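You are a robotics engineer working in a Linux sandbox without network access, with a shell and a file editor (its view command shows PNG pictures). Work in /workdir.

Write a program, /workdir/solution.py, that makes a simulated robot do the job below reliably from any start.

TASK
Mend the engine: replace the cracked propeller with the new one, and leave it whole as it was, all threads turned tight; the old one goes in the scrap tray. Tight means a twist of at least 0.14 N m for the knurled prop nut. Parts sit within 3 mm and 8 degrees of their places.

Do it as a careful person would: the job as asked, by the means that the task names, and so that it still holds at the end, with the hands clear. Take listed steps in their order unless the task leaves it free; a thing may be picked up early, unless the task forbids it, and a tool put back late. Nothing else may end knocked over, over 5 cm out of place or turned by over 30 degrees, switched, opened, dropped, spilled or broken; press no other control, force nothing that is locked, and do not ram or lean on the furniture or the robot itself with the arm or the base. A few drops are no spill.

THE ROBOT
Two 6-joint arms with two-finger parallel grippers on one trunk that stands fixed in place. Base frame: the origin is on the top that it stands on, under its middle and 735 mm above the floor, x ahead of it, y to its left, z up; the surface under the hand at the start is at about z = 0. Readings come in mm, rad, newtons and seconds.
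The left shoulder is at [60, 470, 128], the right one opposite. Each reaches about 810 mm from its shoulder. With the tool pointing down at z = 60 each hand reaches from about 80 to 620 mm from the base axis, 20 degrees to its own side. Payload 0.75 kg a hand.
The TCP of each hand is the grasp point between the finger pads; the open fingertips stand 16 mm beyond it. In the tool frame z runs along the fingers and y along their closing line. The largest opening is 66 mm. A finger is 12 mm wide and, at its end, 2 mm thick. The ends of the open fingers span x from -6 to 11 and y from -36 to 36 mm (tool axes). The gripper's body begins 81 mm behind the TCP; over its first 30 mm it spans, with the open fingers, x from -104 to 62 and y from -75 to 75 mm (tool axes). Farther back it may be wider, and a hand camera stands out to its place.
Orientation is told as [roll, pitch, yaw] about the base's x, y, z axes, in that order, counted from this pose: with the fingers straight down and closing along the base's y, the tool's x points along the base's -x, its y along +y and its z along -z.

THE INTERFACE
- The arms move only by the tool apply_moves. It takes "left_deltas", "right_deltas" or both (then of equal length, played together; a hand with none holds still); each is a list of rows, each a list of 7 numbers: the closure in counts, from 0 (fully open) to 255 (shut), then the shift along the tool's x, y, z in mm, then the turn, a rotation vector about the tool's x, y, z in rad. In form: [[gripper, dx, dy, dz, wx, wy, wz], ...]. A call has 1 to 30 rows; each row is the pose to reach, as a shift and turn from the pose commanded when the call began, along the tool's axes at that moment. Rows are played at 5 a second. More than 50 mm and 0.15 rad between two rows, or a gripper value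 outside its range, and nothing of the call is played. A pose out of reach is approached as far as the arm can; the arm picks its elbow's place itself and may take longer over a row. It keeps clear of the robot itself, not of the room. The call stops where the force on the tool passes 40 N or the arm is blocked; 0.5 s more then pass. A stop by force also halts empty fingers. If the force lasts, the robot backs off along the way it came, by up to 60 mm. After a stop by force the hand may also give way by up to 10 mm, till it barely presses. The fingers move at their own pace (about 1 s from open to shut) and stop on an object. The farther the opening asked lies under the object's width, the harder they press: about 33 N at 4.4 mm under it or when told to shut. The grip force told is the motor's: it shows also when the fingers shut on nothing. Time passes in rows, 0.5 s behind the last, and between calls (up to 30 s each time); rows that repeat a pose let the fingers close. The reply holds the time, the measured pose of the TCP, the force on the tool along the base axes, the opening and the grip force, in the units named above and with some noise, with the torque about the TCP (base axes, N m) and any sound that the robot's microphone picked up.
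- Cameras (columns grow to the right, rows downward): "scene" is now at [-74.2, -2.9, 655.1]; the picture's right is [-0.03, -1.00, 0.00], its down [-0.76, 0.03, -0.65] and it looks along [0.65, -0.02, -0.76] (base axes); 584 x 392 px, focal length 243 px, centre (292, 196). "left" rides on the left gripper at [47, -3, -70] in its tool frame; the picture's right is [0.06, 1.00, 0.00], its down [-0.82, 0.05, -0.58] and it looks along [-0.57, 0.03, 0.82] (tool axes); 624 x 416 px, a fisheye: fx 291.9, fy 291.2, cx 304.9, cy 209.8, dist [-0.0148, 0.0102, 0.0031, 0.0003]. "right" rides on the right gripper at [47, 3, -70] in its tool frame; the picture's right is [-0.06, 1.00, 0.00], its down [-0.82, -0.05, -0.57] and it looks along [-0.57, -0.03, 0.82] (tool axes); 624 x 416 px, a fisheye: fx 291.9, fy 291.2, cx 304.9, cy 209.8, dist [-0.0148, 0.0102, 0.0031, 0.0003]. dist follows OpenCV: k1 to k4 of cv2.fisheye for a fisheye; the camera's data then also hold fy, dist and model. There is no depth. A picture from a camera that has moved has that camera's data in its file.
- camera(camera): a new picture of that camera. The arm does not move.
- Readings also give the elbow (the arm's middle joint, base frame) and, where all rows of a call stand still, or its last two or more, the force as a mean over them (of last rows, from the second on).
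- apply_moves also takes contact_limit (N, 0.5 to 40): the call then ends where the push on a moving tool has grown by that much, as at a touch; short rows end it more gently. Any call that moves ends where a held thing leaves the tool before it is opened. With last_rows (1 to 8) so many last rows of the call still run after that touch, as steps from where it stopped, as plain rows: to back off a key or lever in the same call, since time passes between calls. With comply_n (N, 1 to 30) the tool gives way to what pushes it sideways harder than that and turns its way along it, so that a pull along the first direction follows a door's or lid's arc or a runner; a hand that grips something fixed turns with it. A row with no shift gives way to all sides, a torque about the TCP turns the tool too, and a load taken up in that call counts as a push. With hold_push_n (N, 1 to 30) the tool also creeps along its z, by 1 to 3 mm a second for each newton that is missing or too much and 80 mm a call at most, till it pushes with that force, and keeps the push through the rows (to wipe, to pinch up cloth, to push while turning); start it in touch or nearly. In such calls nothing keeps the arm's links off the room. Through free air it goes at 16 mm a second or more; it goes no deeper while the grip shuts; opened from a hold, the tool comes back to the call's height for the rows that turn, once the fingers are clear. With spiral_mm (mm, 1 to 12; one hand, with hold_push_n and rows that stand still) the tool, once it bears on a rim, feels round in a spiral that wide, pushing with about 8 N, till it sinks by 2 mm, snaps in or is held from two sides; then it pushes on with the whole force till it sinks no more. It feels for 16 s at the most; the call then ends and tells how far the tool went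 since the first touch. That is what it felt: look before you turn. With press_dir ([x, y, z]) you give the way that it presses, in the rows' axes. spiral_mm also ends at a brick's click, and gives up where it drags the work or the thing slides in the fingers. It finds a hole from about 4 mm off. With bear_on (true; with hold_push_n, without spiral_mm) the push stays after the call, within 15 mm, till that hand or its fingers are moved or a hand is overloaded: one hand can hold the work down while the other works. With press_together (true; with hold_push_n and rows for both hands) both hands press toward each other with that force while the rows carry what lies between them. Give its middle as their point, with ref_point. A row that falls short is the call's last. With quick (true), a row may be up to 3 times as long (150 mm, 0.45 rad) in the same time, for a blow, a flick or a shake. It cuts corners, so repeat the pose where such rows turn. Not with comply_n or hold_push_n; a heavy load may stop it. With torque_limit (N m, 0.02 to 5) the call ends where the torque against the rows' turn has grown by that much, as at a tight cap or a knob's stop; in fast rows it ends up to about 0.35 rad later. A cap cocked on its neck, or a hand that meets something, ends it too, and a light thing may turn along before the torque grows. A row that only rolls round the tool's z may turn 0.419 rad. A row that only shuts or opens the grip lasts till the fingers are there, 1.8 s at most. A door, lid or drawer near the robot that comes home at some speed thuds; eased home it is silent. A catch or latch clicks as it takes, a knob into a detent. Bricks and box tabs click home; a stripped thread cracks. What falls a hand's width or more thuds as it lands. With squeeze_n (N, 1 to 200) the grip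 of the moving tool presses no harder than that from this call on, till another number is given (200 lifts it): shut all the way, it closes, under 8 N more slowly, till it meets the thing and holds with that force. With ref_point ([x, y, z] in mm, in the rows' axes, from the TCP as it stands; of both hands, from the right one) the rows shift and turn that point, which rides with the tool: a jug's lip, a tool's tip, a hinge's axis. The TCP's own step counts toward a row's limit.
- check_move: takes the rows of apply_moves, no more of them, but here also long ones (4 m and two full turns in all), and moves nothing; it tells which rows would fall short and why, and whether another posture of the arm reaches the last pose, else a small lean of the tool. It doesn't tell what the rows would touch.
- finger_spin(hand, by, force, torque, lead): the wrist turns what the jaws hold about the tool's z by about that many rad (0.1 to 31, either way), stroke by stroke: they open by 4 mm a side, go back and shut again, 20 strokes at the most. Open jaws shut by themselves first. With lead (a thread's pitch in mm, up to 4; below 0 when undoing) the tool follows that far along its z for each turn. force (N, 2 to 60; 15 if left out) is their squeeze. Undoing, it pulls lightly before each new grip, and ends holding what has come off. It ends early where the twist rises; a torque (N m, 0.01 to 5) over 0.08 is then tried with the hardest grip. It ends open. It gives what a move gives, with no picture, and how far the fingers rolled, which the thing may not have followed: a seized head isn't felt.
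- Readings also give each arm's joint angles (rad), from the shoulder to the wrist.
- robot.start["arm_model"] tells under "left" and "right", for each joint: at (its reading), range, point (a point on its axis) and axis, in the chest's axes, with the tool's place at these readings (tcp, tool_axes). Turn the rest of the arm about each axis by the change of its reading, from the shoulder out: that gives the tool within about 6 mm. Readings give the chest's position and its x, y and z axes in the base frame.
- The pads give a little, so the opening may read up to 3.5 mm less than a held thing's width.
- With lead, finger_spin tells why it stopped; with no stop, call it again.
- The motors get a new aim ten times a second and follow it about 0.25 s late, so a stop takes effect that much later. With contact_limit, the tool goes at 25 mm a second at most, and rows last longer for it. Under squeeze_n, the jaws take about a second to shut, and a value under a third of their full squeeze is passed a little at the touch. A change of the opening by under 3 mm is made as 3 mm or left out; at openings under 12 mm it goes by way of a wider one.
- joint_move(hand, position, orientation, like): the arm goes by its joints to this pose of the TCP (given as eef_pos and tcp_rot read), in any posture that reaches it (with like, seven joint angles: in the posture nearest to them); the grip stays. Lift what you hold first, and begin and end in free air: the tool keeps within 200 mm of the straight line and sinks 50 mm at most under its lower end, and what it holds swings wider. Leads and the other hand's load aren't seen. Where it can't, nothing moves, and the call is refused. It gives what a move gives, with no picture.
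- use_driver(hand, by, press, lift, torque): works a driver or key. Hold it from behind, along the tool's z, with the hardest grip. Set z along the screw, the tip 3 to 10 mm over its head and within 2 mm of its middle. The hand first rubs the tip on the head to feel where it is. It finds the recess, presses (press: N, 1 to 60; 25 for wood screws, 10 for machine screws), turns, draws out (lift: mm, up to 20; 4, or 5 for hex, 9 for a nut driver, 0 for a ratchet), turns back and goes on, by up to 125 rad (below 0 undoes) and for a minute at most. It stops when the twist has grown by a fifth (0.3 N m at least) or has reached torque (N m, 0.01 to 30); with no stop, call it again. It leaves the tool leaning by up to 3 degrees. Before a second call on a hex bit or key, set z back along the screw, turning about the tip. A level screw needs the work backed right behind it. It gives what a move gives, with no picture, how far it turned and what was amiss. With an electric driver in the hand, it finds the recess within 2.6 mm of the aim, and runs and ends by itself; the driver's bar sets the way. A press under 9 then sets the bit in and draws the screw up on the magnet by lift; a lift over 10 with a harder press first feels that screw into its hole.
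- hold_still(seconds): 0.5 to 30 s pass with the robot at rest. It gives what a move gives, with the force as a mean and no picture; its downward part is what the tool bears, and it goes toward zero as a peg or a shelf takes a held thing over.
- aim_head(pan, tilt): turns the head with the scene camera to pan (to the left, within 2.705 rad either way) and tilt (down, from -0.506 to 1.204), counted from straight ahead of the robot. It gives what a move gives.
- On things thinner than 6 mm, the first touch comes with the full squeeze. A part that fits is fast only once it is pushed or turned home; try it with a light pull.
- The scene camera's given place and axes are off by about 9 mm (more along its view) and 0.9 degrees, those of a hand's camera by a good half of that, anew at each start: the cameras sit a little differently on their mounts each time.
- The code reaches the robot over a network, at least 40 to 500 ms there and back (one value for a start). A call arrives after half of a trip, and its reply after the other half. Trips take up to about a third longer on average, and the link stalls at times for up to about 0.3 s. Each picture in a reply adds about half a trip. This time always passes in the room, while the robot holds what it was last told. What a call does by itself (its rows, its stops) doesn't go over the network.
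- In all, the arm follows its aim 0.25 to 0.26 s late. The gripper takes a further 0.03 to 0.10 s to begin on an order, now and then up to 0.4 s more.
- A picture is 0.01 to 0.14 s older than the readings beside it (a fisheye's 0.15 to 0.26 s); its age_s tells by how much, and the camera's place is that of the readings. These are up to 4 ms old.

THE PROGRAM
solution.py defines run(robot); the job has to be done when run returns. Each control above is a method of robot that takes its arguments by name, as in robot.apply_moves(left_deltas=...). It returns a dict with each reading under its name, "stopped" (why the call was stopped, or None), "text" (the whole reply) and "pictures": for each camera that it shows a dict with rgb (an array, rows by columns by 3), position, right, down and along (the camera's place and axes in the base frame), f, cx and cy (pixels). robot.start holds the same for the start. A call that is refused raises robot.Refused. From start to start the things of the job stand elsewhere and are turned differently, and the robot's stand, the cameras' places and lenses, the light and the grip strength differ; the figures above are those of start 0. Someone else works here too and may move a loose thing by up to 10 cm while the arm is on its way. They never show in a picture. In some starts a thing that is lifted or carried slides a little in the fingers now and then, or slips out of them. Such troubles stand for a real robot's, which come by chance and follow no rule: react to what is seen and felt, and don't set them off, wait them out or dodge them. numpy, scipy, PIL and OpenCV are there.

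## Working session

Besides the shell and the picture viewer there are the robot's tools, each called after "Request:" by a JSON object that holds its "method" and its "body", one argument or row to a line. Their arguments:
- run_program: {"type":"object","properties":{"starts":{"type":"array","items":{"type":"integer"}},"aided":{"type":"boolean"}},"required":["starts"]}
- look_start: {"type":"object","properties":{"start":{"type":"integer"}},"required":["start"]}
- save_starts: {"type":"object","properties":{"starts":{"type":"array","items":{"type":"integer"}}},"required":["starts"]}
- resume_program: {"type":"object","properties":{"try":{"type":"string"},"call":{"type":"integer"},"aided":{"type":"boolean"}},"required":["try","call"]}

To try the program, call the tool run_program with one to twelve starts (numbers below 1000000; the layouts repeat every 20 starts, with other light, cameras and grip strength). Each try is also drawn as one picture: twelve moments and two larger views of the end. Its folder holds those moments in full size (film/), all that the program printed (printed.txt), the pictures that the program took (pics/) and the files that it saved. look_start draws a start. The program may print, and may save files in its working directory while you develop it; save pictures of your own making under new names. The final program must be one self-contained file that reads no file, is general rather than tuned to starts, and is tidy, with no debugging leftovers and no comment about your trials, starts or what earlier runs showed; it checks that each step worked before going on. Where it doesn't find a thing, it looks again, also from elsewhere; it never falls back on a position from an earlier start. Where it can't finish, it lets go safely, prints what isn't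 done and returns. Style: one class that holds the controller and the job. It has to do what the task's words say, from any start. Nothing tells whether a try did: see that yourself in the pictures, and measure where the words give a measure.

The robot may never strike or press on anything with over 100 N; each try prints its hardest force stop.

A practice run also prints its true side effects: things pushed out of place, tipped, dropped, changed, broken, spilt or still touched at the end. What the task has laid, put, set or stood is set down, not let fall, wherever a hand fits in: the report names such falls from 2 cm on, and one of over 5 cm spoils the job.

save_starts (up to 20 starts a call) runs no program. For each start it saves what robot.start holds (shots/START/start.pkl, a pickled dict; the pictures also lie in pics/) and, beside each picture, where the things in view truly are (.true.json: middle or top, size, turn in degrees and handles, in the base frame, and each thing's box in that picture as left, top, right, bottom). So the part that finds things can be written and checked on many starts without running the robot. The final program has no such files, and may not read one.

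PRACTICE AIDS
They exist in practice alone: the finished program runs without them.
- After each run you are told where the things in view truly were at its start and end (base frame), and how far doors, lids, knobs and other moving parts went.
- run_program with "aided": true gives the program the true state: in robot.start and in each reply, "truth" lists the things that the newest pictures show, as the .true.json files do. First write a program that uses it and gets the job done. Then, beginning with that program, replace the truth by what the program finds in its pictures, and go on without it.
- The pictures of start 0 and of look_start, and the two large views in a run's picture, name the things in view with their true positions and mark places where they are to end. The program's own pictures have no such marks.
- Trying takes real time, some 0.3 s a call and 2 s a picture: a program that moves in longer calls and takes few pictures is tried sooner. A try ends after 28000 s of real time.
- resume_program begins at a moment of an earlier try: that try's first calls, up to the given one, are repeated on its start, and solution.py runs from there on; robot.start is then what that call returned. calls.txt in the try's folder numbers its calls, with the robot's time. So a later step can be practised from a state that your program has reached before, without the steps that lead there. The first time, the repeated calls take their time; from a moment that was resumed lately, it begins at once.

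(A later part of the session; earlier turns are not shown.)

```bash
cd /workdir && sed -n 1,420p core.py
```

```text
"""Replace the cracked propeller of a model engine with a two-armed robot.

All work is planned in the frame of the teal board (origin under its middle, mm).
The outline and grid of its mat give the true pose of a hand camera in every
picture, and the finger outlines give the place of that camera on the hand.
"""
from contextlib import contextmanager
from itertools import product
from types import SimpleNamespace as Record

import cv2
import numpy as np
from scipy.spatial.transform import Rotation

JOINTS = [0, 1, 3, 4, 5, 6]
DOWN = np.diag([-1.0, 1.0, -1.0])
UP = np.array([0.0, 0.0, 1.0])
WIDEST = 66.0
TIP = 16.0

MAT_Z = 12.0
MAT_HALF = np.array([147.0, 347.0])
MAT_GRID = (np.arange(-120, 131, 50) * 294 / 300, np.arange(-325, 326, 50) * 694 / 700)
EDGE_BLEED_PX = 0.35
WARM_WHITE = np.array([1.055, 1.0, 0.9])

# Three outline edges of a finger, two points each: tool x, distance behind the pad, tool z.
FINGER_EDGES = np.array([[[-2.96, 0.15, 12.0], [-19.69, 4.91, -33.0]],
                         [[1.5, -0.05, 16.0], [7.0, -0.05, 16.0]],
                         [[8.19, 2.30, 15.0], [13.31, 12.75, -10.0]]])

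# Sections of a blade: radius, half its width, how far its edges lie above and below its middle.
BLADE = [(13, 5.2, 2.6), (25, 7.6, 4.0), (40, 9.6, 3.5), (55, 10.8, 3.2), (70, 10.4, 2.5), (85, 9.2, 1.9),
         (100, 7.0, 1.1), (108, 5.4, 0.8), (114, 1.2, 0.0)]


# Heights above the table, and the way the hands work over the engine.
SHAFT_TOP = 142.0
NUT_HOME = 126.0
PLATE_TOP = 23.0
TRAY_FLOOR = 16.0
PEG_Z = 20.0
TRANSIT_Z = 200.0
LEAN = 0.52
STROKE = 1.25 * np.pi
TIGHT = 0.23


class Setback(Exception):
    """A trouble after which the step can be tried again."""


class Failed(Exception):
    """A trouble that ends the job."""


# ---------------------------------------------------------------- geometry

def turn(vector):
    return Rotation.from_rotvec(vector).as_matrix()


def turn_vector(matrix):
    return Rotation.from_matrix(matrix).as_rotvec()


def unit(v):
    return v / np.linalg.norm(v, axis=-1, keepdims=True)


def skew(v):
    return np.cross(np.eye(3), v)


def upright(yaw):
    """Tool axes with the fingers straight down."""
    return turn(UP * yaw) @ DOWN


def leaning(yaw, lean):
    """Tool axes that close across blades at this yaw, and lean along them."""
    return turn(UP * yaw) @ turn([lean, 0, 0]) @ upright(np.pi / 2)


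def yaw_of(pose):
    """The heading of a part that looks alike after half a turn."""
    return np.arctan(pose[1][1, 0] / (pose[1][0, 0] + 1e-9))


def nearest_rotation(matrix):
    u, _, vt = np.linalg.svd(matrix)
    return u @ vt


def nudged(pose, twist):
    return pose[0] + twist[:3], turn(twist[3:6]) @ pose[1]


def twist_between(a, b):
    return np.r_[b[0] - a[0], turn_vector(b[1] @ a[1].T)]


def compose(a, b):
    return a[0] + a[1] @ b[0], a[1] @ b[1]


def inverse(a):
    return -a[1].T @ a[0], a[1].T


def yaw_between(a, b):
    return (yaw_of(b) - yaw_of(a) + np.pi / 2) % np.pi - np.pi / 2


def moved(a, b):
    """Whether two poses of a part differ by more than a hand can make up for on its way down."""
    return np.linalg.norm((a[0] - b[0])[:2]) > 4 or abs(yaw_between(a, b)) > 0.15


def lies_within(pose, other, half_x, half_y):
    return bool(other) and (np.abs(compose(inverse(other), pose)[0][:2]) < (half_x, half_y)).all()


def robust_fit(residuals, x, prior_cov, scale, rounds=5):
    """Gauss-Newton with Cauchy weights and a zero-mean prior; gives x, its covariance, residuals."""
    x = np.array(x, float)
    steps = np.sqrt(np.diag(prior_cov)) * 1e-3
    prior = np.linalg.inv(prior_cov)
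    for _ in range(rounds):
        r = residuals(x)
        jac = np.stack([(residuals(x + s) - r) / s.max() for s in np.diag(steps)], 1)
        weight = 1 / (scale ** 2 + r ** 2)
        cov = np.linalg.inv(jac.T @ (jac * weight[:, None]) + prior)
        x -= cov @ (jac.T @ (weight * r) + prior @ x)
    return x, cov, residuals(x)


def arm_geometry(model, chest):
    return Record(at=np.array(model["at"])[JOINTS], points=np.array(model["point"])[JOINTS] + chest,
                  axes=unit(np.array(model["axis"])[JOINTS]), range=np.array(model["range"])[JOINTS],
                  tool=(np.array(model["tcp"]) + chest, nearest_rotation(np.array(model["tool_axes"]).T)))


def forward(arm, q):
    """Tool pose, Jacobian and joint places at the joint angles q."""
    link, axes, points = (np.zeros(3), np.eye(3)), [], []
    for axis, point, angle in zip(arm.axes, arm.points, q - arm.at):
        axes.append(link[1] @ axis)
        points.append(link[1] @ point + link[0])
        rot = turn(axis * angle)
        link = compose(link, (point - rot @ point, rot))
    tool = compose(link, arm.tool)
    axes, points = np.array(axes), np.array(points)
    return tool, np.vstack([np.cross(axes, tool[0] - points).T, axes.T]), points


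def joints_for(arm, pose, q):
    q = np.array(q, float)
    scale = np.array([1, 1, 1, 200, 200, 200.0])
    for _ in range(40):
        tool, jac, _ = forward(arm, q)
        jac = jac * scale[:, None]
        step = np.linalg.solve(jac.T @ jac + 25 * np.eye(6), jac.T @ (twist_between(tool, pose) * scale))
        q += step * min(1, 0.25 / (np.abs(step).max() + 1e-12))
        q[2] = max(q[2], arm.range[2, 0])
        if np.abs(step).max() < 1e-4:
            break
    return q


# ---------------------------------------------------------------- cameras

def white_balance(rgb):
    """Gains that take a camera's colour cast away, judged by the pale things in its picture."""
    pixels = cv2.blur(np.ascontiguousarray(rgb), (5, 5)).reshape(-1, 3).astype(float)
    low, high = pixels.min(1), pixels.max(1)
    pale = pixels[(low > 0.72 * high) & (low > 90) & (high < 245)]
    return np.clip(WARM_WHITE / np.median(pale / pale[:, 1:2], 0), 0.8, 1.25) if len(pale) > 2000 else np.ones(3)


def view_of(picture, gains):
    axes = nearest_rotation(np.array([picture["right"], picture["down"], picture["along"]]).T)
    return Record(rgb=np.ascontiguousarray(np.clip(picture["rgb"] * gains + 0.5, 0, 255), np.uint8),
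                  pose=(np.array(picture["position"], float), axes),
                  focal=np.array([picture["f"], picture.get("fy", picture["f"])]),
                  centre=np.array([picture["cx"], picture["cy"]]), dist=picture.get("dist"), fingers=(), hidden=None)


def placed(view, pose):
    return Record(**{**vars(view), "pose": pose})


def lens_gain(view, angle):
    a2 = angle * angle
    k = view.dist
    return 1 + a2 * (k[0] + a2 * (k[1] + a2 * (k[2] + a2 * k[3])))


def project(view, points):
    q = (np.asarray(points, float) - view.pose[0]) @ view.pose[1]
    if view.dist is None:
        return view.centre + view.focal * q[..., :2] / q[..., 2:]
    r = np.hypot(q[..., 0], q[..., 1]) + 1e-9
    angle = np.arctan2(r, q[..., 2])
    return view.centre + view.focal * q[..., :2] * (angle * lens_gain(view, angle) / r)[..., None]


def camera_rays(view, pixels):
    m = (np.asarray(pixels, float) - view.centre) / view.focal
    if view.dist is None:
        return unit(np.concatenate([m, np.ones_like(m[..., :1])], -1))
    bent = np.linalg.norm(m, axis=-1, keepdims=True) + 1e-9
    angle = bent
    for _ in range(5):
        angle = bent / lens_gain(view, angle)
    return np.concatenate([m * np.sin(angle) / bent, np.cos(angle)], -1)


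def on_level(view, pixels, z):
    rays = camera_rays(view, pixels) @ view.pose[1].T
    return view.pose[0] + rays * ((z - view.pose[0][2]) / np.minimum(rays[..., 2], -1e-3))[..., None]


def sample(image, pixels):
    flat = pixels.reshape(len(pixels), -1, 2).astype(np.float32)
    values = cv2.remap(image, flat[..., 0], flat[..., 1], cv2.INTER_LINEAR)
    return values.reshape(pixels.shape[:-1] + image.shape[2:])


def colours(view):
    """Masks of the colours that matter, judged by ratios so that brightness does not count."""
    if not hasattr(view, "masks"):
        r, g, b = np.moveaxis(cv2.GaussianBlur(view.rgb, (0, 0), 1.0).astype(np.float32) + 4, 2, 0)
        view.masks = Record(teal=(g > 1.12 * r) & (g > 0.72 * b) & (b > 0.6 * g) & (g > 22),
                            wood=(r > 1.08 * g) & (r < 1.9 * g) & (g > 1.05 * b) & (r > 60),
                            red=(r > 2.2 * g) & (r > 2.0 * b) & (r > 45))
    return view.masks


def morph(mask, operation, size):
    return cv2.morphologyEx(mask.astype(np.uint8), operation, np.ones((size, size), np.uint8)) > 0


def step_place(slope, offsets, peak):
    """Sub-sample place of a step from the top half of the slope's peak."""
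    near = np.abs(np.arange(len(slope)) - peak) <= 6
    weight = (np.clip(slope - 0.5 * slope[peak], 0, None) + 1e-6) * near
    return weight @ offsets / weight.sum()


# ---------------------------------------------------------------- the mat as a calibration target

def line_errors(view, pose, rays, lines):
    """Pixel distances of rays from mat lines, each given as (axis, coordinate)."""
    world = rays @ pose[1].T
    axis = lines[:, 0].astype(int)
    across, drop = lines[:, 1] - pose[0][axis], pose[0][2] - MAT_Z
    return view.focal[0] * (world[np.arange(len(axis)), axis] * drop + world[:, 2] * across) / np.hypot(across, drop)


def mat_rim(view):
    """Pixels where the mat meets the table: next to wood, and on the convex hull of the large teal patches."""
    masks = colours(view)
    _, labels, stats, _ = cv2.connectedComponentsWithStats(np.uint8(morph(masks.teal, cv2.MORPH_OPEN, 5)))
    teal = (labels > 0) & (stats[labels, cv2.CC_STAT_AREA] > 600)
    rows, columns = np.nonzero(teal & ~morph(teal, cv2.MORPH_ERODE, 3))
    pixels = np.c_[columns, rows].astype(float)
    if len(pixels) < 50:
        return pixels
    points = np.float32(on_level(view, pixels, MAT_Z)[:, :2])
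    hull = cv2.convexHull(points)
    outermost = np.array([cv2.pointPolygonTest(hull, tuple(point), True) < 5 for point in points])
    return pixels[outermost & morph(masks.wood, cv2.MORPH_DILATE, 7)[rows, columns]]


def outline_fit(view, pose_of, cov):
    """Pull the camera onto the mat's outline from some centimetres off."""
    pixels = mat_rim(placed(view, pose_of(np.zeros(6))))[::2]
    rays = camera_rays(view, pixels)
    sides = np.array([(axis, sign * MAT_HALF[axis]) for axis in (0, 1) for sign in (1, -1)])
    x = np.zeros(len(cov))
    for gate, scale in ((90, 40), (55, 20), (30, 8), (18, 4), (8, 2), (5, 1.5)):
        pose = pose_of(x)
        points = on_level(placed(view, pose), pixels, MAT_Z)
        gaps = np.abs(points[:, [0, 0, 1, 1]] - sides[:, 1])
        stretch = np.maximum(1, ((points - pose[0]) ** 2).sum(1) / (350 * pose[0][2]))
        near = (gaps.min(1) < gate * stretch) & (np.abs(points[:, :2]) < MAT_HALF + 2 * gate).all(1)
        lines = sides[gaps.argmin(1)][near]
        x, _, _ = robust_fit(lambda x: line_errors(view, pose_of(x), rays[near], lines), x, cov / 4, scale, 3)
    return x


def mat_strips(view, image, pieces, half_width, half_length):
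    across = np.linspace(-half_width, half_width, 41)
    along = np.linspace(-half_length, half_length, 25)
    a, b = np.broadcast_arrays(pieces[:, 1, None, None] + across[:, None], pieces[:, 2, None, None] + along)
    first = pieces[:, 0, None, None] == 0
    points = np.stack([np.where(first, a, b), np.where(first, b, a), np.full_like(a, MAT_Z)], -1)
    return sample(image, project(view, points)), across, along


def mat_marks(view, reach):
    """Measure the grid lines and the outline near where they are expected; gives rays and lines."""
    masks = colours(view)
    if not hasattr(view, "mat_layers"):
        rgb = view.rgb.astype(np.float32)
        grey = np.log(rgb @ np.float32([0.35, 0.45, 0.2]) + 8)
        ridge = cv2.GaussianBlur(grey, (0, 0), 0.9) - cv2.GaussianBlur(grey, (0, 0), 2.5)
        view.mat_layers = np.dstack([ridge, morph(masks.teal, cv2.MORPH_ERODE, 7), rgb[..., 0],
                                     masks.wood * 1.0 - masks.teal]).astype(np.float32)
    found = []
    pieces = np.array([(axis, at, mid) for axis in (0, 1) for at in MAT_GRID[axis]
                       for mid in (MAT_GRID[1 - axis][1:] + MAT_GRID[1 - axis][:-1]) / 2])
    strips, across, along = mat_strips(view, view.mat_layers, pieces, reach, 22)
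    for (axis, at, mid), strip in zip(pieces, strips):
        clear = strip[..., 1].min(0) > 0.99
        if clear.sum() < 10:
            continue
        profile = strip[:, clear, 0].mean(1)
        k = profile.argmax()
        if 2 <= k < len(across) - 2 and profile[k] > 0.003:
            shift = (profile[k - 2] - profile[k + 2]) / (profile[k - 2] - 2 * profile[k] + profile[k + 2] - 1e-9)
            found.append((axis, at, mid + along[clear].mean(), across[k] + shift * (across[1] - across[0])))
    pieces = np.array([(axis, sign * MAT_HALF[axis], mid) for axis in (0, 1) for sign in (1, -1)
                       for mid in np.arange(22 - MAT_HALF[1 - axis], MAT_HALF[1 - axis] - 20, 25)])
    strips, across, _ = mat_strips(view, view.mat_layers, pieces, reach + 3, 12)
    for (axis, at, mid), strip in zip(pieces, strips):
        profile = strip.mean(1)[::int(np.sign(at))]
        slope = np.gradient(profile[:, 2])
        k = slope.argmax()
        if profile[:3, 3].mean() < -0.95 and profile[-3:, 3].mean() > 0.9 and 3 <= k < len(across) - 3:
            drop = view.pose[0][2] - MAT_Z
            side, far = at - view.pose[0][int(axis)], mid - view.pose[0][1 - int(axis)]
            mm_per_px = np.sqrt(side ** 2 + far ** 2 + drop ** 2) * np.hypot(side, drop) / drop / view.focal[0]
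            found.append((axis, at, mid, np.sign(at) * (step_place(slope, across, k) + EDGE_BLEED_PX * mm_per_px)))
    axis, at, mid, off = np.array(found).reshape(-1, 4).T
    points = np.c_[np.where(axis == 0, at + off, mid), np.where(axis == 0, mid, at + off), np.full_like(at, MAT_Z)]
    return unit((points - view.pose[0]) @ view.pose[1]), np.c_[axis, at]


def mat_fit(view, pose_of, cov, x, anchor):
    """Refine the camera on grid and outline; gives x, its covariance and how well it is supported.

    With anchor, the outline has to agree along both axes, since the grid alone also fits a whole cell off.
    """
    for reach in (8, 5, 3.5):
        rays, lines = mat_marks(placed(view, pose_of(x)), reach)
        x, fitted, errors = robust_fit(lambda x: line_errors(view, pose_of(x), rays, lines), x, cov, reach / 10)
    good = np.abs(errors) < 0.4
    met = [lines[good & (lines[:, 0] == axis), 1] for axis in (0, 1)]
    spread = all(len(np.unique(places)) >= 2 for places in met)
    anchored = all((np.abs(places) == half).sum() >= 3 for places, half in zip(met, MAT_HALF))
    return x, fitted, good.sum() if spread and good.sum() > 0.6 * len(good) and (anchored or not anchor) else 0


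# ---------------------------------------------------------------- the fingers as a calibration target

def finger_lines(opening):
    for side in (1, -1):
        for number, edge in enumerate(FINGER_EDGES):
            a, b = (edge + [0, opening / 2, 0]) * [1, side, 1]
            yield a, b, np.array([1.0, 0, 0] if number == 2 else [0, -side, 0]), 5 if number == 1 else 14


def finger_marks(view, opening, reach):
    """Rays to the finger outlines near where they are expected, with the ends of each one's edge."""
    image = cv2.GaussianBlur(view.rgb.astype(np.float32), (0, 0), 0.7)
    offsets = np.arange(-reach - 3, reach + 3.01, 0.5)
    found = []
    for a, b, outward, count in finger_lines(opening):
        points = np.linspace(a, b, count)
        pixels = project(view, points)
        along = unit(project(view, points + (b - a) * 0.01) - pixels)
        normal = along[:, ::-1] * [1, -1]
        normal *= np.sign(((project(view, points + outward) - pixels) * normal).sum())
        grid = (pixels[:, None, None] + offsets[:, None, None] * normal[:, None, None]
                + np.arange(-2, 3)[:, None] * along[:, None, None])
        for pixel, way, profile in zip(pixels, normal, sample(image, grid).mean(2).max(2)):
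            slope = np.gradient(profile)
            k = 6 + (slope / (profile + 10))[6:-6].argmax()
            if slope[k] > 2.5 and profile[k - 6] < 85:
                k += slope[k - 2:k + 3].argmax() - 2
                found.append(np.r_[camera_rays(view, pixel + way * step_place(slope, offsets, k)), a, b])
    return np.array(found).reshape(-1, 9)


def finger_planes(mount, opening):
    """For each finger the outward normals, in camera axes, of the planes through its outline edges."""
    normals = []
    for a, b, outward, _ in finger_lines(opening):
        normal = unit(np.cross(a - mount[0], b - mount[0]))
        normals.append(normal * np.sign(normal @ outward) @ mount[1])
    return np.reshape(normals, (2, 3, 3))


def mount_fit(views, nominal):
    """The camera's true pose in the tool frame from (view, opening) pairs, and its support."""
    cov = np.diag(np.r_[[4.5] * 3, [0.007] * 3] ** 2)

    def errors(x, marks):
        place, axes = nudged(nominal, x)
        normals = unit(np.cross(marks[:, 3:6] - place, marks[:, 6:] - place))
        return views[0][0].focal[0] * ((marks[:, :3] @ axes.T) * normals).sum(1)

    best = (nominal, 0)
    for shift in [np.zeros(3), *(8 * np.eye(3)), *(-8 * np.eye(3))]:
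        x = np.r_[shift, np.zeros(3)]
        for reach in (28, 14, 7, 4, 3):
            marks = np.vstack([finger_marks(placed(view, nudged(nominal, x)), opening, reach)
                               for view, opening in views])
            x, _, left_over = robust_fit(lambda x: errors(x, marks), x, cov, reach / 8)
        support = (np.abs(left_over) < 0.4).sum() / (66 * len(views))
        if support > best[1]:
            best = (nudged(nominal, x), support)
        if support > 0.7:
            break
    return best


# ---------------------------------------------------------------- finding parts by their outlines
```

```bash
cd /workdir && sed -n 420,860p core.py
```

```text
# ---------------------------------------------------------------- finding parts by their outlines

def lathe(*profile):
    """Points on a round solid from (radius, height) pairs."""
    a = np.linspace(0, 2 * np.pi, 60, endpoint=False)
    return np.vstack([np.c_[r * np.cos(a), r * np.sin(a), np.full_like(a, z)] for r, z in profile])


def slab(half_x, half_y, bottom, top):
    return np.array([(x, y, z) for x in (-half_x, half_x) for y in (-half_y, half_y) for z in (bottom, top)], float)


def propeller_solids():
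    return [lathe((12.5, -0.3), (12.5, 11.9)),
            *(np.array([(side * edge * half, side * r, 6.4 - edge * dip) for r, half, dip in BLADE for edge in (1, -1)])
              for side in (1, -1))]


def cone_solids():
    """The dome of the spinner cone, and the two skirts between its slots for the blades."""
    dome = [(28 * (1 - s ** 1.75) ** 0.68, 25.3 + 42.8 * s) for s in np.sin(np.linspace(0, np.pi / 2, 14))]
    skirt = np.array([(28 * np.cos(a), 28 * np.sin(a), z) for a in np.radians(range(-60, 61, 6)) for z in (0, 17.7)])
    return [lathe((28, 17.7), *dome), skirt, skirt * [-1, 1, 1]]


def make_part(name, solids, tint, waist, oblong=False, floor=MAT_Z, ring=False, **more):
    return Record(name=name, solids=solids, tint=tint, waist=waist, oblong=oblong, floor=floor, ring=ring,
                  pose=None, mounted=False, lost=False, misses=0, **more)


def tints(view):
    """Masks of the parts' colours; brass, which mirrors what is near it, counts twice where it is pure."""
    if not hasattr(view, "tints"):
        view.soft = cv2.GaussianBlur(view.rgb.astype(np.float32), (0, 0), 0.75)
        hue, saturation, value = np.moveaxis(cv2.cvtColor(view.soft + 1, cv2.COLOR_RGB2HSV), 2, 0)

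        def band(low, high, least):
            return ((hue - low) % 360 < high - low) & (saturation > least) & (value > 14)

        teal = band(140, 215, 0.17)
        glare = band(40, 100, 0.08) & (value > 240)
        brass = glare | band(24, 135, np.interp(hue, (24, 33, 38, 48), (0.88, 0.6, 0.48, 0.36)))
        view.tints = {"teal": teal, "red": band(-25, 14, 0.3), "orange": band(17, 58, 0.38),
                      "brass": 1.0 * brass + (glare | band(17, 135, 0.3)), "grey": ~teal & (saturation < 0.3)}
    return view.tints


def in_sight(view, pixels, margin=2):
    """Which pixels lie in the picture, clear of the fingers and of what they hold."""
    rays = camera_rays(view, np.clip(pixels, 0, view.rgb.shape[1::-1]))
    seen = ((pixels > margin) & (pixels < np.array(view.rgb.shape[1::-1]) - 1 - margin)).all(-1) & (rays[..., 2] > 0.5)
    for planes in view.fingers:
        seen &= (rays @ planes.T).max(-1) > 0.012
    return seen if view.hidden is None else seen & (sample(view.hidden, pixels) == 0)


def silhouette(view, cloud):
    """Evenly spaced points on the outline of a convex cloud, with the outline's direction at each."""
    rays = cloud - view.pose[0]
    ahead = unit(rays.mean(0))
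    flat = (rays / (rays @ ahead)[:, None]) @ np.linalg.svd(ahead[None])[2][1:].T
    corners = cloud[cv2.convexHull(np.float32(1000 * flat), returnPoints=False).ravel()]
    sides = np.roll(corners, -1, 0) - corners
    pixels = project(view, corners)
    run = np.r_[0, np.linalg.norm(np.roll(pixels, -1, 0) - pixels, axis=1).cumsum()]
    at = np.interp(np.arange(0, run[-1] - 1e-3, max(3, run[-1] / 120)), run, np.arange(len(run)))
    side = at.astype(int)
    return corners[side] + sides[side] * (at - side)[:, None], unit(sides[side])


def hidden_by(view, shape, pose):
    """Mask of the pixels that a shape covers, with a margin."""
    view, mask = placed(view, compose(inverse(pose), view.pose)), np.zeros(view.rgb.shape[:2], np.uint8)
    for cloud in shape.solids:
        cv2.fillPoly(mask, [np.int32(project(view, silhouette(view, cloud)[0]).round())], 1)
    return np.float32(morph(mask, cv2.MORPH_DILATE, 9))


def outline_marks(view, shape, reach):
    """Rays to a shape's outline near where it is expected, each with a point and direction of its edge.

    Also gives how many of the outline's points are in sight, and how many it has in all.
    """
    masks, found, count, total = tints(view), [], 0, 0
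    offsets = np.arange(-reach - 4, reach + 4.01, 0.5)
    outlines = [silhouette(view, cloud) for cloud in shape.solids]
    polygons = [np.float32(project(view, points)) for points, _ in outlines]
    for cloud, (points, along), polygon in zip(shape.solids, outlines, polygons):
        pixels = project(view, points)
        outer = np.ones(len(pixels), bool)
        for other in polygons:
            if other is not polygon:
                outer &= [cv2.pointPolygonTest(other, tuple(pixel), True) < 0.3 for pixel in pixels]
        shown = outer & in_sight(view, pixels, 6)
        count, total = count + shown.sum(), total + outer.sum()
        if not shown.any():
            continue
        points, along, pixels = points[shown], along[shown], pixels[shown]
        tangent = unit(project(view, points + 0.1 * along) - pixels)
        normal = tangent[:, ::-1] * [1, -1]
        outward = project(view, points + 0.01 * (points - cloud.mean(0))) - pixels
        normal *= np.sign((outward * normal).sum(1, keepdims=True))
        grid = (pixels[:, None, None] + offsets[:, None, None] * normal[:, None, None]
                + np.arange(-1, 2)[:, None] * tangent[:, None, None])
        slopes = np.gradient(sample(view.soft, grid).mean(2), axis=1)
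        if shape.tint == "bright":
            slopes, gates = np.clip(-slopes.mean(2), 0, None), 1
        else:
            slopes = np.linalg.norm(slopes, axis=2)
            inside = sample(np.float32(masks[shape.tint]), grid).mean(2)
            gates = np.array([np.correlate(row, [1] * 6 + [0] * 5 + [-1] * 6) > 4.2 for row in inside])
        for k, score in enumerate(gates * slopes[:, 8:-8] / (1 + (offsets[8:-8] / reach) ** 2)):
            if score.max() > (2 if shape.tint == "bright" else 1):
                pixel = pixels[k] + normal[k] * step_place(slopes[k], offsets, 8 + score.argmax())
                found.append(np.r_[camera_rays(view, pixel), points[k], along[k]])
    return np.array(found).reshape(-1, 9), count, total


def shape_fit(view, shape, guess, slack, reaches=(12, 7, 4, 3), due=0.3):
    """Fit a shape's pose to its outline; gives the pose and the share of the outline in sight that agrees.

    Where less than the share due of the outline is in sight, what is missing counts as not agreeing.
    """
    def camera(x):
        return compose(inverse(nudged(guess, x)), view.pose)

    def errors(x):
        place, axes = camera(x)
        return view.focal[0] * ((marks[:, :3] @ axes.T) * unit(np.cross(marks[:, 3:6] - place, marks[:, 6:]))).sum(1)

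    x = np.zeros(6)
    tints(view)
    for reach in reaches:
        marks, count, total = outline_marks(placed(view, camera(x)), shape, reach)
        if len(marks) < 10:
            return guess, 0.0
        x, _, left_over = robust_fit(errors, x, np.diag(np.square(slack) + 1e-10), reach / 6, 3)
    return nudged(guess, x), (np.abs(left_over) < 1.2).sum() / max(count, due * total, 30)


def slots_turned(view, pose, most, unseen=0):
    """The cone's pose in a close view, turned until its skirts' ends match: by most degrees, by unseen if none show."""
    view = placed(view, compose(inverse(pose), view.pose))
    angles = np.radians(np.arange(360))
    normals = np.c_[np.cos(angles), np.sin(angles), 0 * angles]
    pixels = project(view, normals[:, None] * np.linspace(26, 27.3, 4)[:, None])
    red, green, _ = np.moveaxis(sample(view.rgb.astype(np.float32), pixels).mean(1), 1, 0)
    redness = (red - green) / (red + green + 20)
    facing = (unit((view.pose[0] - 27 * normals)[:, :2]) * normals[:, :2]).sum(1) > 0.2
    rise = sum(np.roll(redness, -k) - np.roll(redness, k) for k in (1, 2, 3)) * facing * in_sight(view, pixels[:, 0])
    turns = np.arange(-most, most + 1)
    scores = sum(rise[(turns + half - 60) % 360] - rise[(turns + half + 60) % 360] for half in (0, 180))
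    return pose[0], pose[1] @ turn(UP * np.radians(turns[scores.argmax()] if scores.max() > 0.3 else unseen))


def covers_mat(view, shape, pose):
    """Whether bare mat shows where the shape would be."""
    view = placed(view, compose(inverse(pose), view.pose))
    middle = shape.solids[0].mean(0)
    pixels = project(view, middle + 0.85 * (silhouette(view, shape.solids[0])[0] - middle))
    return (sample(np.float32(tints(view)["teal"]), pixels) * in_sight(view, pixels)).mean() > 0.06


def stands_alone(view, shape, pose):
    """Whether bare mat shows all round a shape."""
    covered = hidden_by(view, shape, pose) > 0
    around = morph(covered, cv2.MORPH_DILATE, 9) & ~covered
    return tints(view)["teal"][around].sum() > 0.85 * around.sum()


def likely_places(view, part, z, cell=2.0):
    """Poses at which a part that stands at the height z best matches the patches of its colour."""
    xs, ys = np.arange(-260, 261, cell), np.arange(-440, 441, cell)
    x, y = np.meshgrid(xs, ys)
    pixels = project(view, np.stack([x, y, np.full_like(x, z + part.waist)], -1))
    evidence = np.float32((2 * sample(np.float32(tints(view)[part.tint]), pixels) - 1) * in_sight(view, pixels))
    half = int(max(np.linalg.norm(cloud[:, :2], axis=1).max() for cloud in part.solids) / cell) + 8
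    yaws = np.arange(-np.pi / 2, np.pi / 2, np.pi / 45) if part.oblong else [yaw_of(part.pose) if part.pose else 0.0]
    scores = []
    for yaw in yaws:
        footprint = np.zeros((2 * half + 1,) * 2, np.uint8)
        for cloud in part.solids:
            corners = (cloud @ turn(UP * yaw).T)[:, :2] / cell + half
            cv2.fillConvexPoly(footprint, cv2.convexHull(np.int32(corners.round())), 1)
        inner = footprint & ~morph(footprint, cv2.MORPH_ERODE, 15)
        around = morph(footprint, cv2.MORPH_DILATE, 11) & ~morph(footprint, cv2.MORPH_DILATE, 3)
        template = np.float32(inner / inner.sum() - around / around.sum())
        scores.append(cv2.filter2D(evidence, -1, template, borderType=cv2.BORDER_CONSTANT))
    best, which = np.max(scores, 0), np.argmax(scores, 0)
    best[(np.abs(x) > MAT_HALF[0] - 8) | (np.abs(y) > MAT_HALF[1] - 8)] = 0
    for _ in range(5):
        k = np.unravel_index(best.argmax(), best.shape)
        if best[k] > 0.6:
            yield np.array([x[k], y[k], z]), turn(UP * yaws[which[k]])
        best[np.hypot(x - x[k], y - y[k]) < max(25, 0.45 * half * cell)] = 0


class EngineJob:
    """Controller for both arms, and the repair itself."""

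    def __init__(self, robot):
        self.robot = robot
        self.now = robot.start
        self.snapped = False
        self.board = (np.zeros(3), np.eye(3))
        self.gains = {name: white_balance(picture["rgb"]) for name, picture in robot.start["pictures"].items()}
        chest = np.array(robot.start["chest position"])
        self.hands = {}
        for name, side, outlook in (("left", 1, (60, 200)), ("right", -1, (-10, -275))):
            hand = self.hands[name] = Record(name=name, side=side, grip=0, holding=None, hold=None, drag=5.0,
                                             finger_views=[], outlook=outlook, overview=None)
            hand.arm = arm_geometry(robot.start["arm_model"][name], chest)
            hand.command = self.reading(hand)
            hand.nominal = hand.mount = compose(inverse(hand.command), self.first_picture(name).pose)
            hand.error = np.zeros(25)
            hand.error_cov = np.diag(np.r_[[0.02] * 6, [0.01] * 4, [5.0] * 3, [0.02] * 3,
                                           12, 12, 0.02, [0.5] * 3, [0.002] * 3] ** 2)
            hand.last_seen = hand.command
        self.left, self.right = self.hands.values()
        self.stand = make_part("engine", [slab(54.4, 74.4, 8, 11)], "grey", 11, True)
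        self.tray = make_part("scrap tray", [slab(42, 132, 0, 23)], "grey", 20, True)
        self.backplate = make_part("backplate", [lathe((27.9, -1.5), (27.9, 0.1))], "bright", 0, seat=106.0)
        self.cone = make_part("spinner cone", cone_solids(), "red", 25, seat=106.0,
                              width=56.0, height=68.0, wide=66.0, grasp=(2.0, 10.5), spot=(-80, 280))
        self.nut = make_part("prop nut", [lathe((11.45, 0.7), (11.45, 12.4))], "brass", 10, ring=True, seat=134.0,
                             width=23.0, height=13.0, wide=35.0, grasp=(0.0, 8.0), spot=(0, 230))
        self.washer = make_part("washer", [lathe((14.25, 0), (14.25, 5))], "red", 5, ring=True, seat=121.0,
                                width=29.0, height=5.0, wide=41.0, grasp=(3.0, 3.5), spot=(0, 290))
        self.old, self.new = (make_part(age + " propeller", propeller_solids(), "orange", 7, True, PEG_Z, seat=109.0,
                                        width=25.0, height=12.0, wide=39.0, grasp=(3.0, 7.0), spot=(-10, 220))
                              for age in ("cracked", "new"))
        self.parts = [self.cone, self.nut, self.washer, self.old, self.new]
        for part in self.parts:
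            part.mounted = part is not self.new

    # ------------------------------------------------------------ where the hands truly are

    def reading(self, hand):
        axes = Rotation.from_euler("xyz", self.now[hand.name + "_tcp_rot"]).as_matrix() @ DOWN
        return np.array(self.now[hand.name + "_eef_pos"], float), axes

    def joints(self, hand):
        return np.array(self.now[hand.name + "_joint angles"])[JOINTS]

    def opening(self, hand):
        return self.now[hand.name + "_opening"]

    def error_terms(self, hand, pose):
        """How joint offsets, sag, wrist offsets, the board's place and a local rest shift the tool."""
        _, jac, points = forward(hand.arm, joints_for(hand.arm, pose, self.joints(hand)))
        sag = [jac[:, joint] * np.cross(jac[3:, joint], load - points[joint])[2] / 300
               for joint, load in ((1, points[2]), (1, points[4]), (2, points[4]), (4, pose[0]))]
        wrist = np.kron(np.eye(2), turn(UP * np.arctan2(*(points[4] - points[0])[1::-1])))
        board = np.eye(6)[:, [0, 1, 5]]
        board[:3, 2] = np.cross(UP, pose[0] - self.board[0])
        terms = np.hstack([jac, np.array(sag).T, wrist, board, np.eye(6)])
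        return np.kron(np.eye(2), self.board[1].T) @ terms

    def true_pose(self, hand, pose=None):
        """The tool's pose in the board frame for a pose as read (the present one by default)."""
        pose = self.reading(hand) if pose is None else pose
        return nudged(compose(inverse(self.board), pose), self.error_terms(hand, pose) @ hand.error)

    def as_read(self, hand, target):
        pose = compose(self.board, target)
        for _ in range(2):
            pose = compose(self.board, nudged(target, -self.error_terms(hand, pose) @ hand.error))
        return pose

    def find_board(self, view):
        """Place the board frame from a scene picture; false if the mat does not show."""
        teal = morph(morph(colours(view).teal, cv2.MORPH_OPEN, 3), cv2.MORPH_CLOSE, 9)
        count, labels, stats, _ = cv2.connectedComponentsWithStats(teal.astype(np.uint8))
        if count < 2 or stats[1:, cv2.CC_STAT_AREA].max() < 1500:
            return False
        pixels = np.argwhere(labels == 1 + stats[1:, cv2.CC_STAT_AREA].argmax())[:, ::-1]
        corners = cv2.boxPoints(cv2.minAreaRect(on_level(view, pixels, MAT_Z)[:, :2].astype(np.float32)))
        short, long = sorted((corners[1] - corners[0], corners[2] - corners[1]), key=np.linalg.norm)
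        if np.abs(np.linalg.norm([short, long], axis=1) / (2 * MAT_HALF) - 1).max() > 0.12:
            return False
        self.board = np.r_[corners.mean(0), 0.0], turn(UP * np.arctan(-long[0] / long[1]))
        return True

    def calibrate_mount(self, hand, view):
        hand.finger_views.append((view, self.opening(hand)))
        hand.mount, support = mount_fit(hand.finger_views, hand.nominal)
        return support > 0.5

    def locate(self, hand, view):
        """Give the view its true pose and learn the arm's errors from it; view.sure tells if that held."""
        reading, first = self.reading(hand), not hand.error.any()
        change = twist_between(hand.last_seen, reading)
        way = np.linalg.norm(change[:3]) + 60 * np.linalg.norm(change[3:])
        hand.error_cov[-6:, -6:] += np.diag(np.r_[[0.3] * 3, [0.0012] * 3] ** 2) * (1 + way / 40)
        hand.last_seen = reading
        terms = self.error_terms(hand, reading)
        expected = self.true_pose(hand)
        cov = terms @ hand.error_cov @ terms.T

        def pose_of(x):
            return compose(nudged(expected, x), hand.mount)

        x, fitted, support = mat_fit(view, pose_of, cov, np.zeros(6), first)
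        if support < 40 or np.trace(cov[3:, 3:]) > 0.02 ** 2:
            wide = cov + np.diag(np.r_[[4.0] * 3, [0.02] * 3] ** 2)
            other = mat_fit(view, pose_of, cov, outline_fit(view, pose_of, wide), first)
            if other[2] > support:
                x, fitted, support = other
        view.support, view.surprise = support, x
        view.sure = support >= (50 if first else 12)
        if view.sure:
            gain = hand.error_cov @ terms.T @ np.linalg.inv(cov)
            hand.error += gain @ x
            hand.error_cov -= gain @ (cov - fitted) @ gain.T
        view.tool = self.true_pose(hand)
        view.pose = compose(view.tool, hand.mount)
        view.fingers = finger_planes(hand.mount, self.opening(hand))
        if hand.holding:
            view.hidden = hidden_by(view, hand.holding, compose(view.tool, hand.hold))
        return view

    def first_picture(self, camera):
        return view_of(self.robot.start["pictures"][camera], self.gains[camera])

    def picture(self, camera):
        return view_of(self.robot.camera(camera=camera)["pictures"][camera], self.gains[camera])

    def look(self, hand):
        return self.locate(hand, self.picture(hand.name))

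    # ------------------------------------------------------------ where the things are

    def on_shaft(self, z):
        return np.r_[self.stand.pose[0][:2], z], turn(UP * yaw_of(self.stand.pose))

    def see_engine(self, view):
        """Place the engine by its base plate, and its shaft by the cone or the backplate."""
        crown = self.cone if self.cone.mounted else self.backplate

        def settle_on(guess, least_crown, least_plate):
            pose, support = shape_fit(view, crown, (np.r_[guess[0][:2], crown.seat], guess[1]),
                                      [2, 2, 0, 0, 0, 0], (7, 4, 3, 2.5))
            centred = np.r_[pose[0][:2], MAT_Z], guess[1]
            plate, agreed = shape_fit(view, self.stand, centred, [0.7, 0.7, 0, 0, 0, 0.06])
            if support < least_crown or agreed < least_plate or covers_mat(view, self.stand, plate):
                return False
            self.stand.pose = centred[0], (plate if agreed > 0.3 else guess)[1]
            return True

        if self.stand.pose and settle_on(self.stand.pose, 0.33, 0.12):
            return True
        return any(settle_on(shape_fit(view, self.stand, guess, [8, 8, 0, 0, 0, 0.08])[0], 0.48, 0.35)
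                   for guess in likely_places(view, self.stand, MAT_Z))

    def see_mounted(self, part, view):
        """Measure the engine, and a part on its shaft."""
        if not self.see_engine(view):
            return False
        guess = self.on_shaft(part.pose[0][2] if part.pose else part.seat)
        fits = [shape_fit(view, part, nudged(guess, np.r_[0, 0, 0, 0, 0, yaw]), [0.2, 0.2, 4, 0, 0, 0.1 * part.oblong])
                for yaw in ((0, 0.15, -0.15) if part.oblong else (0,))]
        pose, support = max(fits, key=lambda fit: fit[1])
        if support < 0.35 or np.linalg.norm(pose[0][:2] - self.stand.pose[0][:2]) > 2.5:
            return False
        part.pose = pose
        return True

    def see_loose(self, part, view):
        """Measure a thing on the mat, near its last place or anywhere else."""
        twin = self.old if part is self.new else self.new if part is self.old else None

        def fit(guess, due):
            slack = [8, 8, 4 * (part.floor > MAT_Z), 0, 0, 0.08 * part.oblong]
            pose, support = shape_fit(view, part, guess, slack, due=due)
            wrong = covers_mat(view, part, pose) if part is self.tray else twin and lies_within(pose, twin.pose, 20, 90)
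            return pose, 0 if wrong else support + 0.25 * (support > 0.4 and stands_alone(view, part, pose))

        pose, score = fit(part.pose, 0.3) if part.pose else (None, 0)
        if score < 0.5:
            fits = (fit(guess, 0.75) for guess in likely_places(view, part, part.floor))
            pose, score = max(fits, key=lambda found: found[1], default=(None, 0))
            if score < 0.65:
                return False
        part.pose = pose
        return True

    def see(self, part, view):
        """Measure a thing in a view; one that has slipped may be on the shaft or on the mat."""
        if not view.sure:
            return False
        if part is self.stand:
            return self.see_engine(view)
        for part.mounted in (True, False) if part.lost else (part.mounted,):
            if self.see_mounted(part, view) if part.mounted else self.see_loose(part, view):
                part.lost = False
                return True
        return False

    def see_held(self, hand, view):
        """Measure how the held part sits between the fingers; false if that cannot be made out."""
        part, near = hand.holding, Record(**{**vars(view), "pose": hand.mount, "fingers": (), "hidden": None})
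        slack = [6, 1, 6, 0.015, 0.06, 0.03 * part.oblong]
        best = (hand.hold, 0.0)
        for tilt, (x, z) in product((0, 0.3, -0.3), ((0, 0), (5, 4), (-5, 4), (5, -5), (-5, -5), (0, 10))):
            guess = nudged(hand.hold, np.r_[x, -hand.hold[0][1] * 0.5, z, 0, tilt, 0])
            best = max(best, shape_fit(near, part, guess, slack, (24, 14, 8, 4, 3)), key=lambda fit: fit[1])
            if best[1] > (0.35 if tilt else 0.5):
                break
        if best[1] < 0.3:
            return False
        hand.hold = best[0]
        if part is self.cone:
            refined = shape_fit(near, part, slots_turned(near, hand.hold, 15), slack, (4, 3))[0]
            hand.hold = slots_turned(near, refined, 4)
        return True

    def lookouts(self, hand, part):
        """Tool poses from which to look for a thing: over its last place first, then over the whole mat."""
        known = self.stand.pose if part.mounted else part.pose
        if known:
            yield np.r_[known[0][:2] + [0, 45 * hand.side], TRANSIT_Z + 20], self.working_axes(hand)
        for x, y, yaw in ((-30, 130, np.pi / 2), (60, 200, np.pi / 2), (-70, 260, np.pi / 2),
                          (-40, 100, 0), (-40, 250, 0)):
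            yield np.array([x, y * hand.side, TRANSIT_Z + 45]), upright(yaw)

    def find(self, hand, part):
        """Look for a thing from where the hand is, then from elsewhere."""
        if self.see(part, self.look(hand)):
            return
        for place, axes in self.lookouts(hand, part):
            self.travel(hand, place, axes)
            if self.see(part, self.look(hand)):
                return
        raise Failed("the %s is not to be seen" % part.name)

    def take_overview(self, hand):
        """Look at the hand's half of the mat as a whole."""
        self.travel(hand, np.r_[hand.outlook, TRANSIT_Z + 25], self.working_axes(hand))
        hand.overview = self.look(hand)

    def free_spot(self, hand, part):
```

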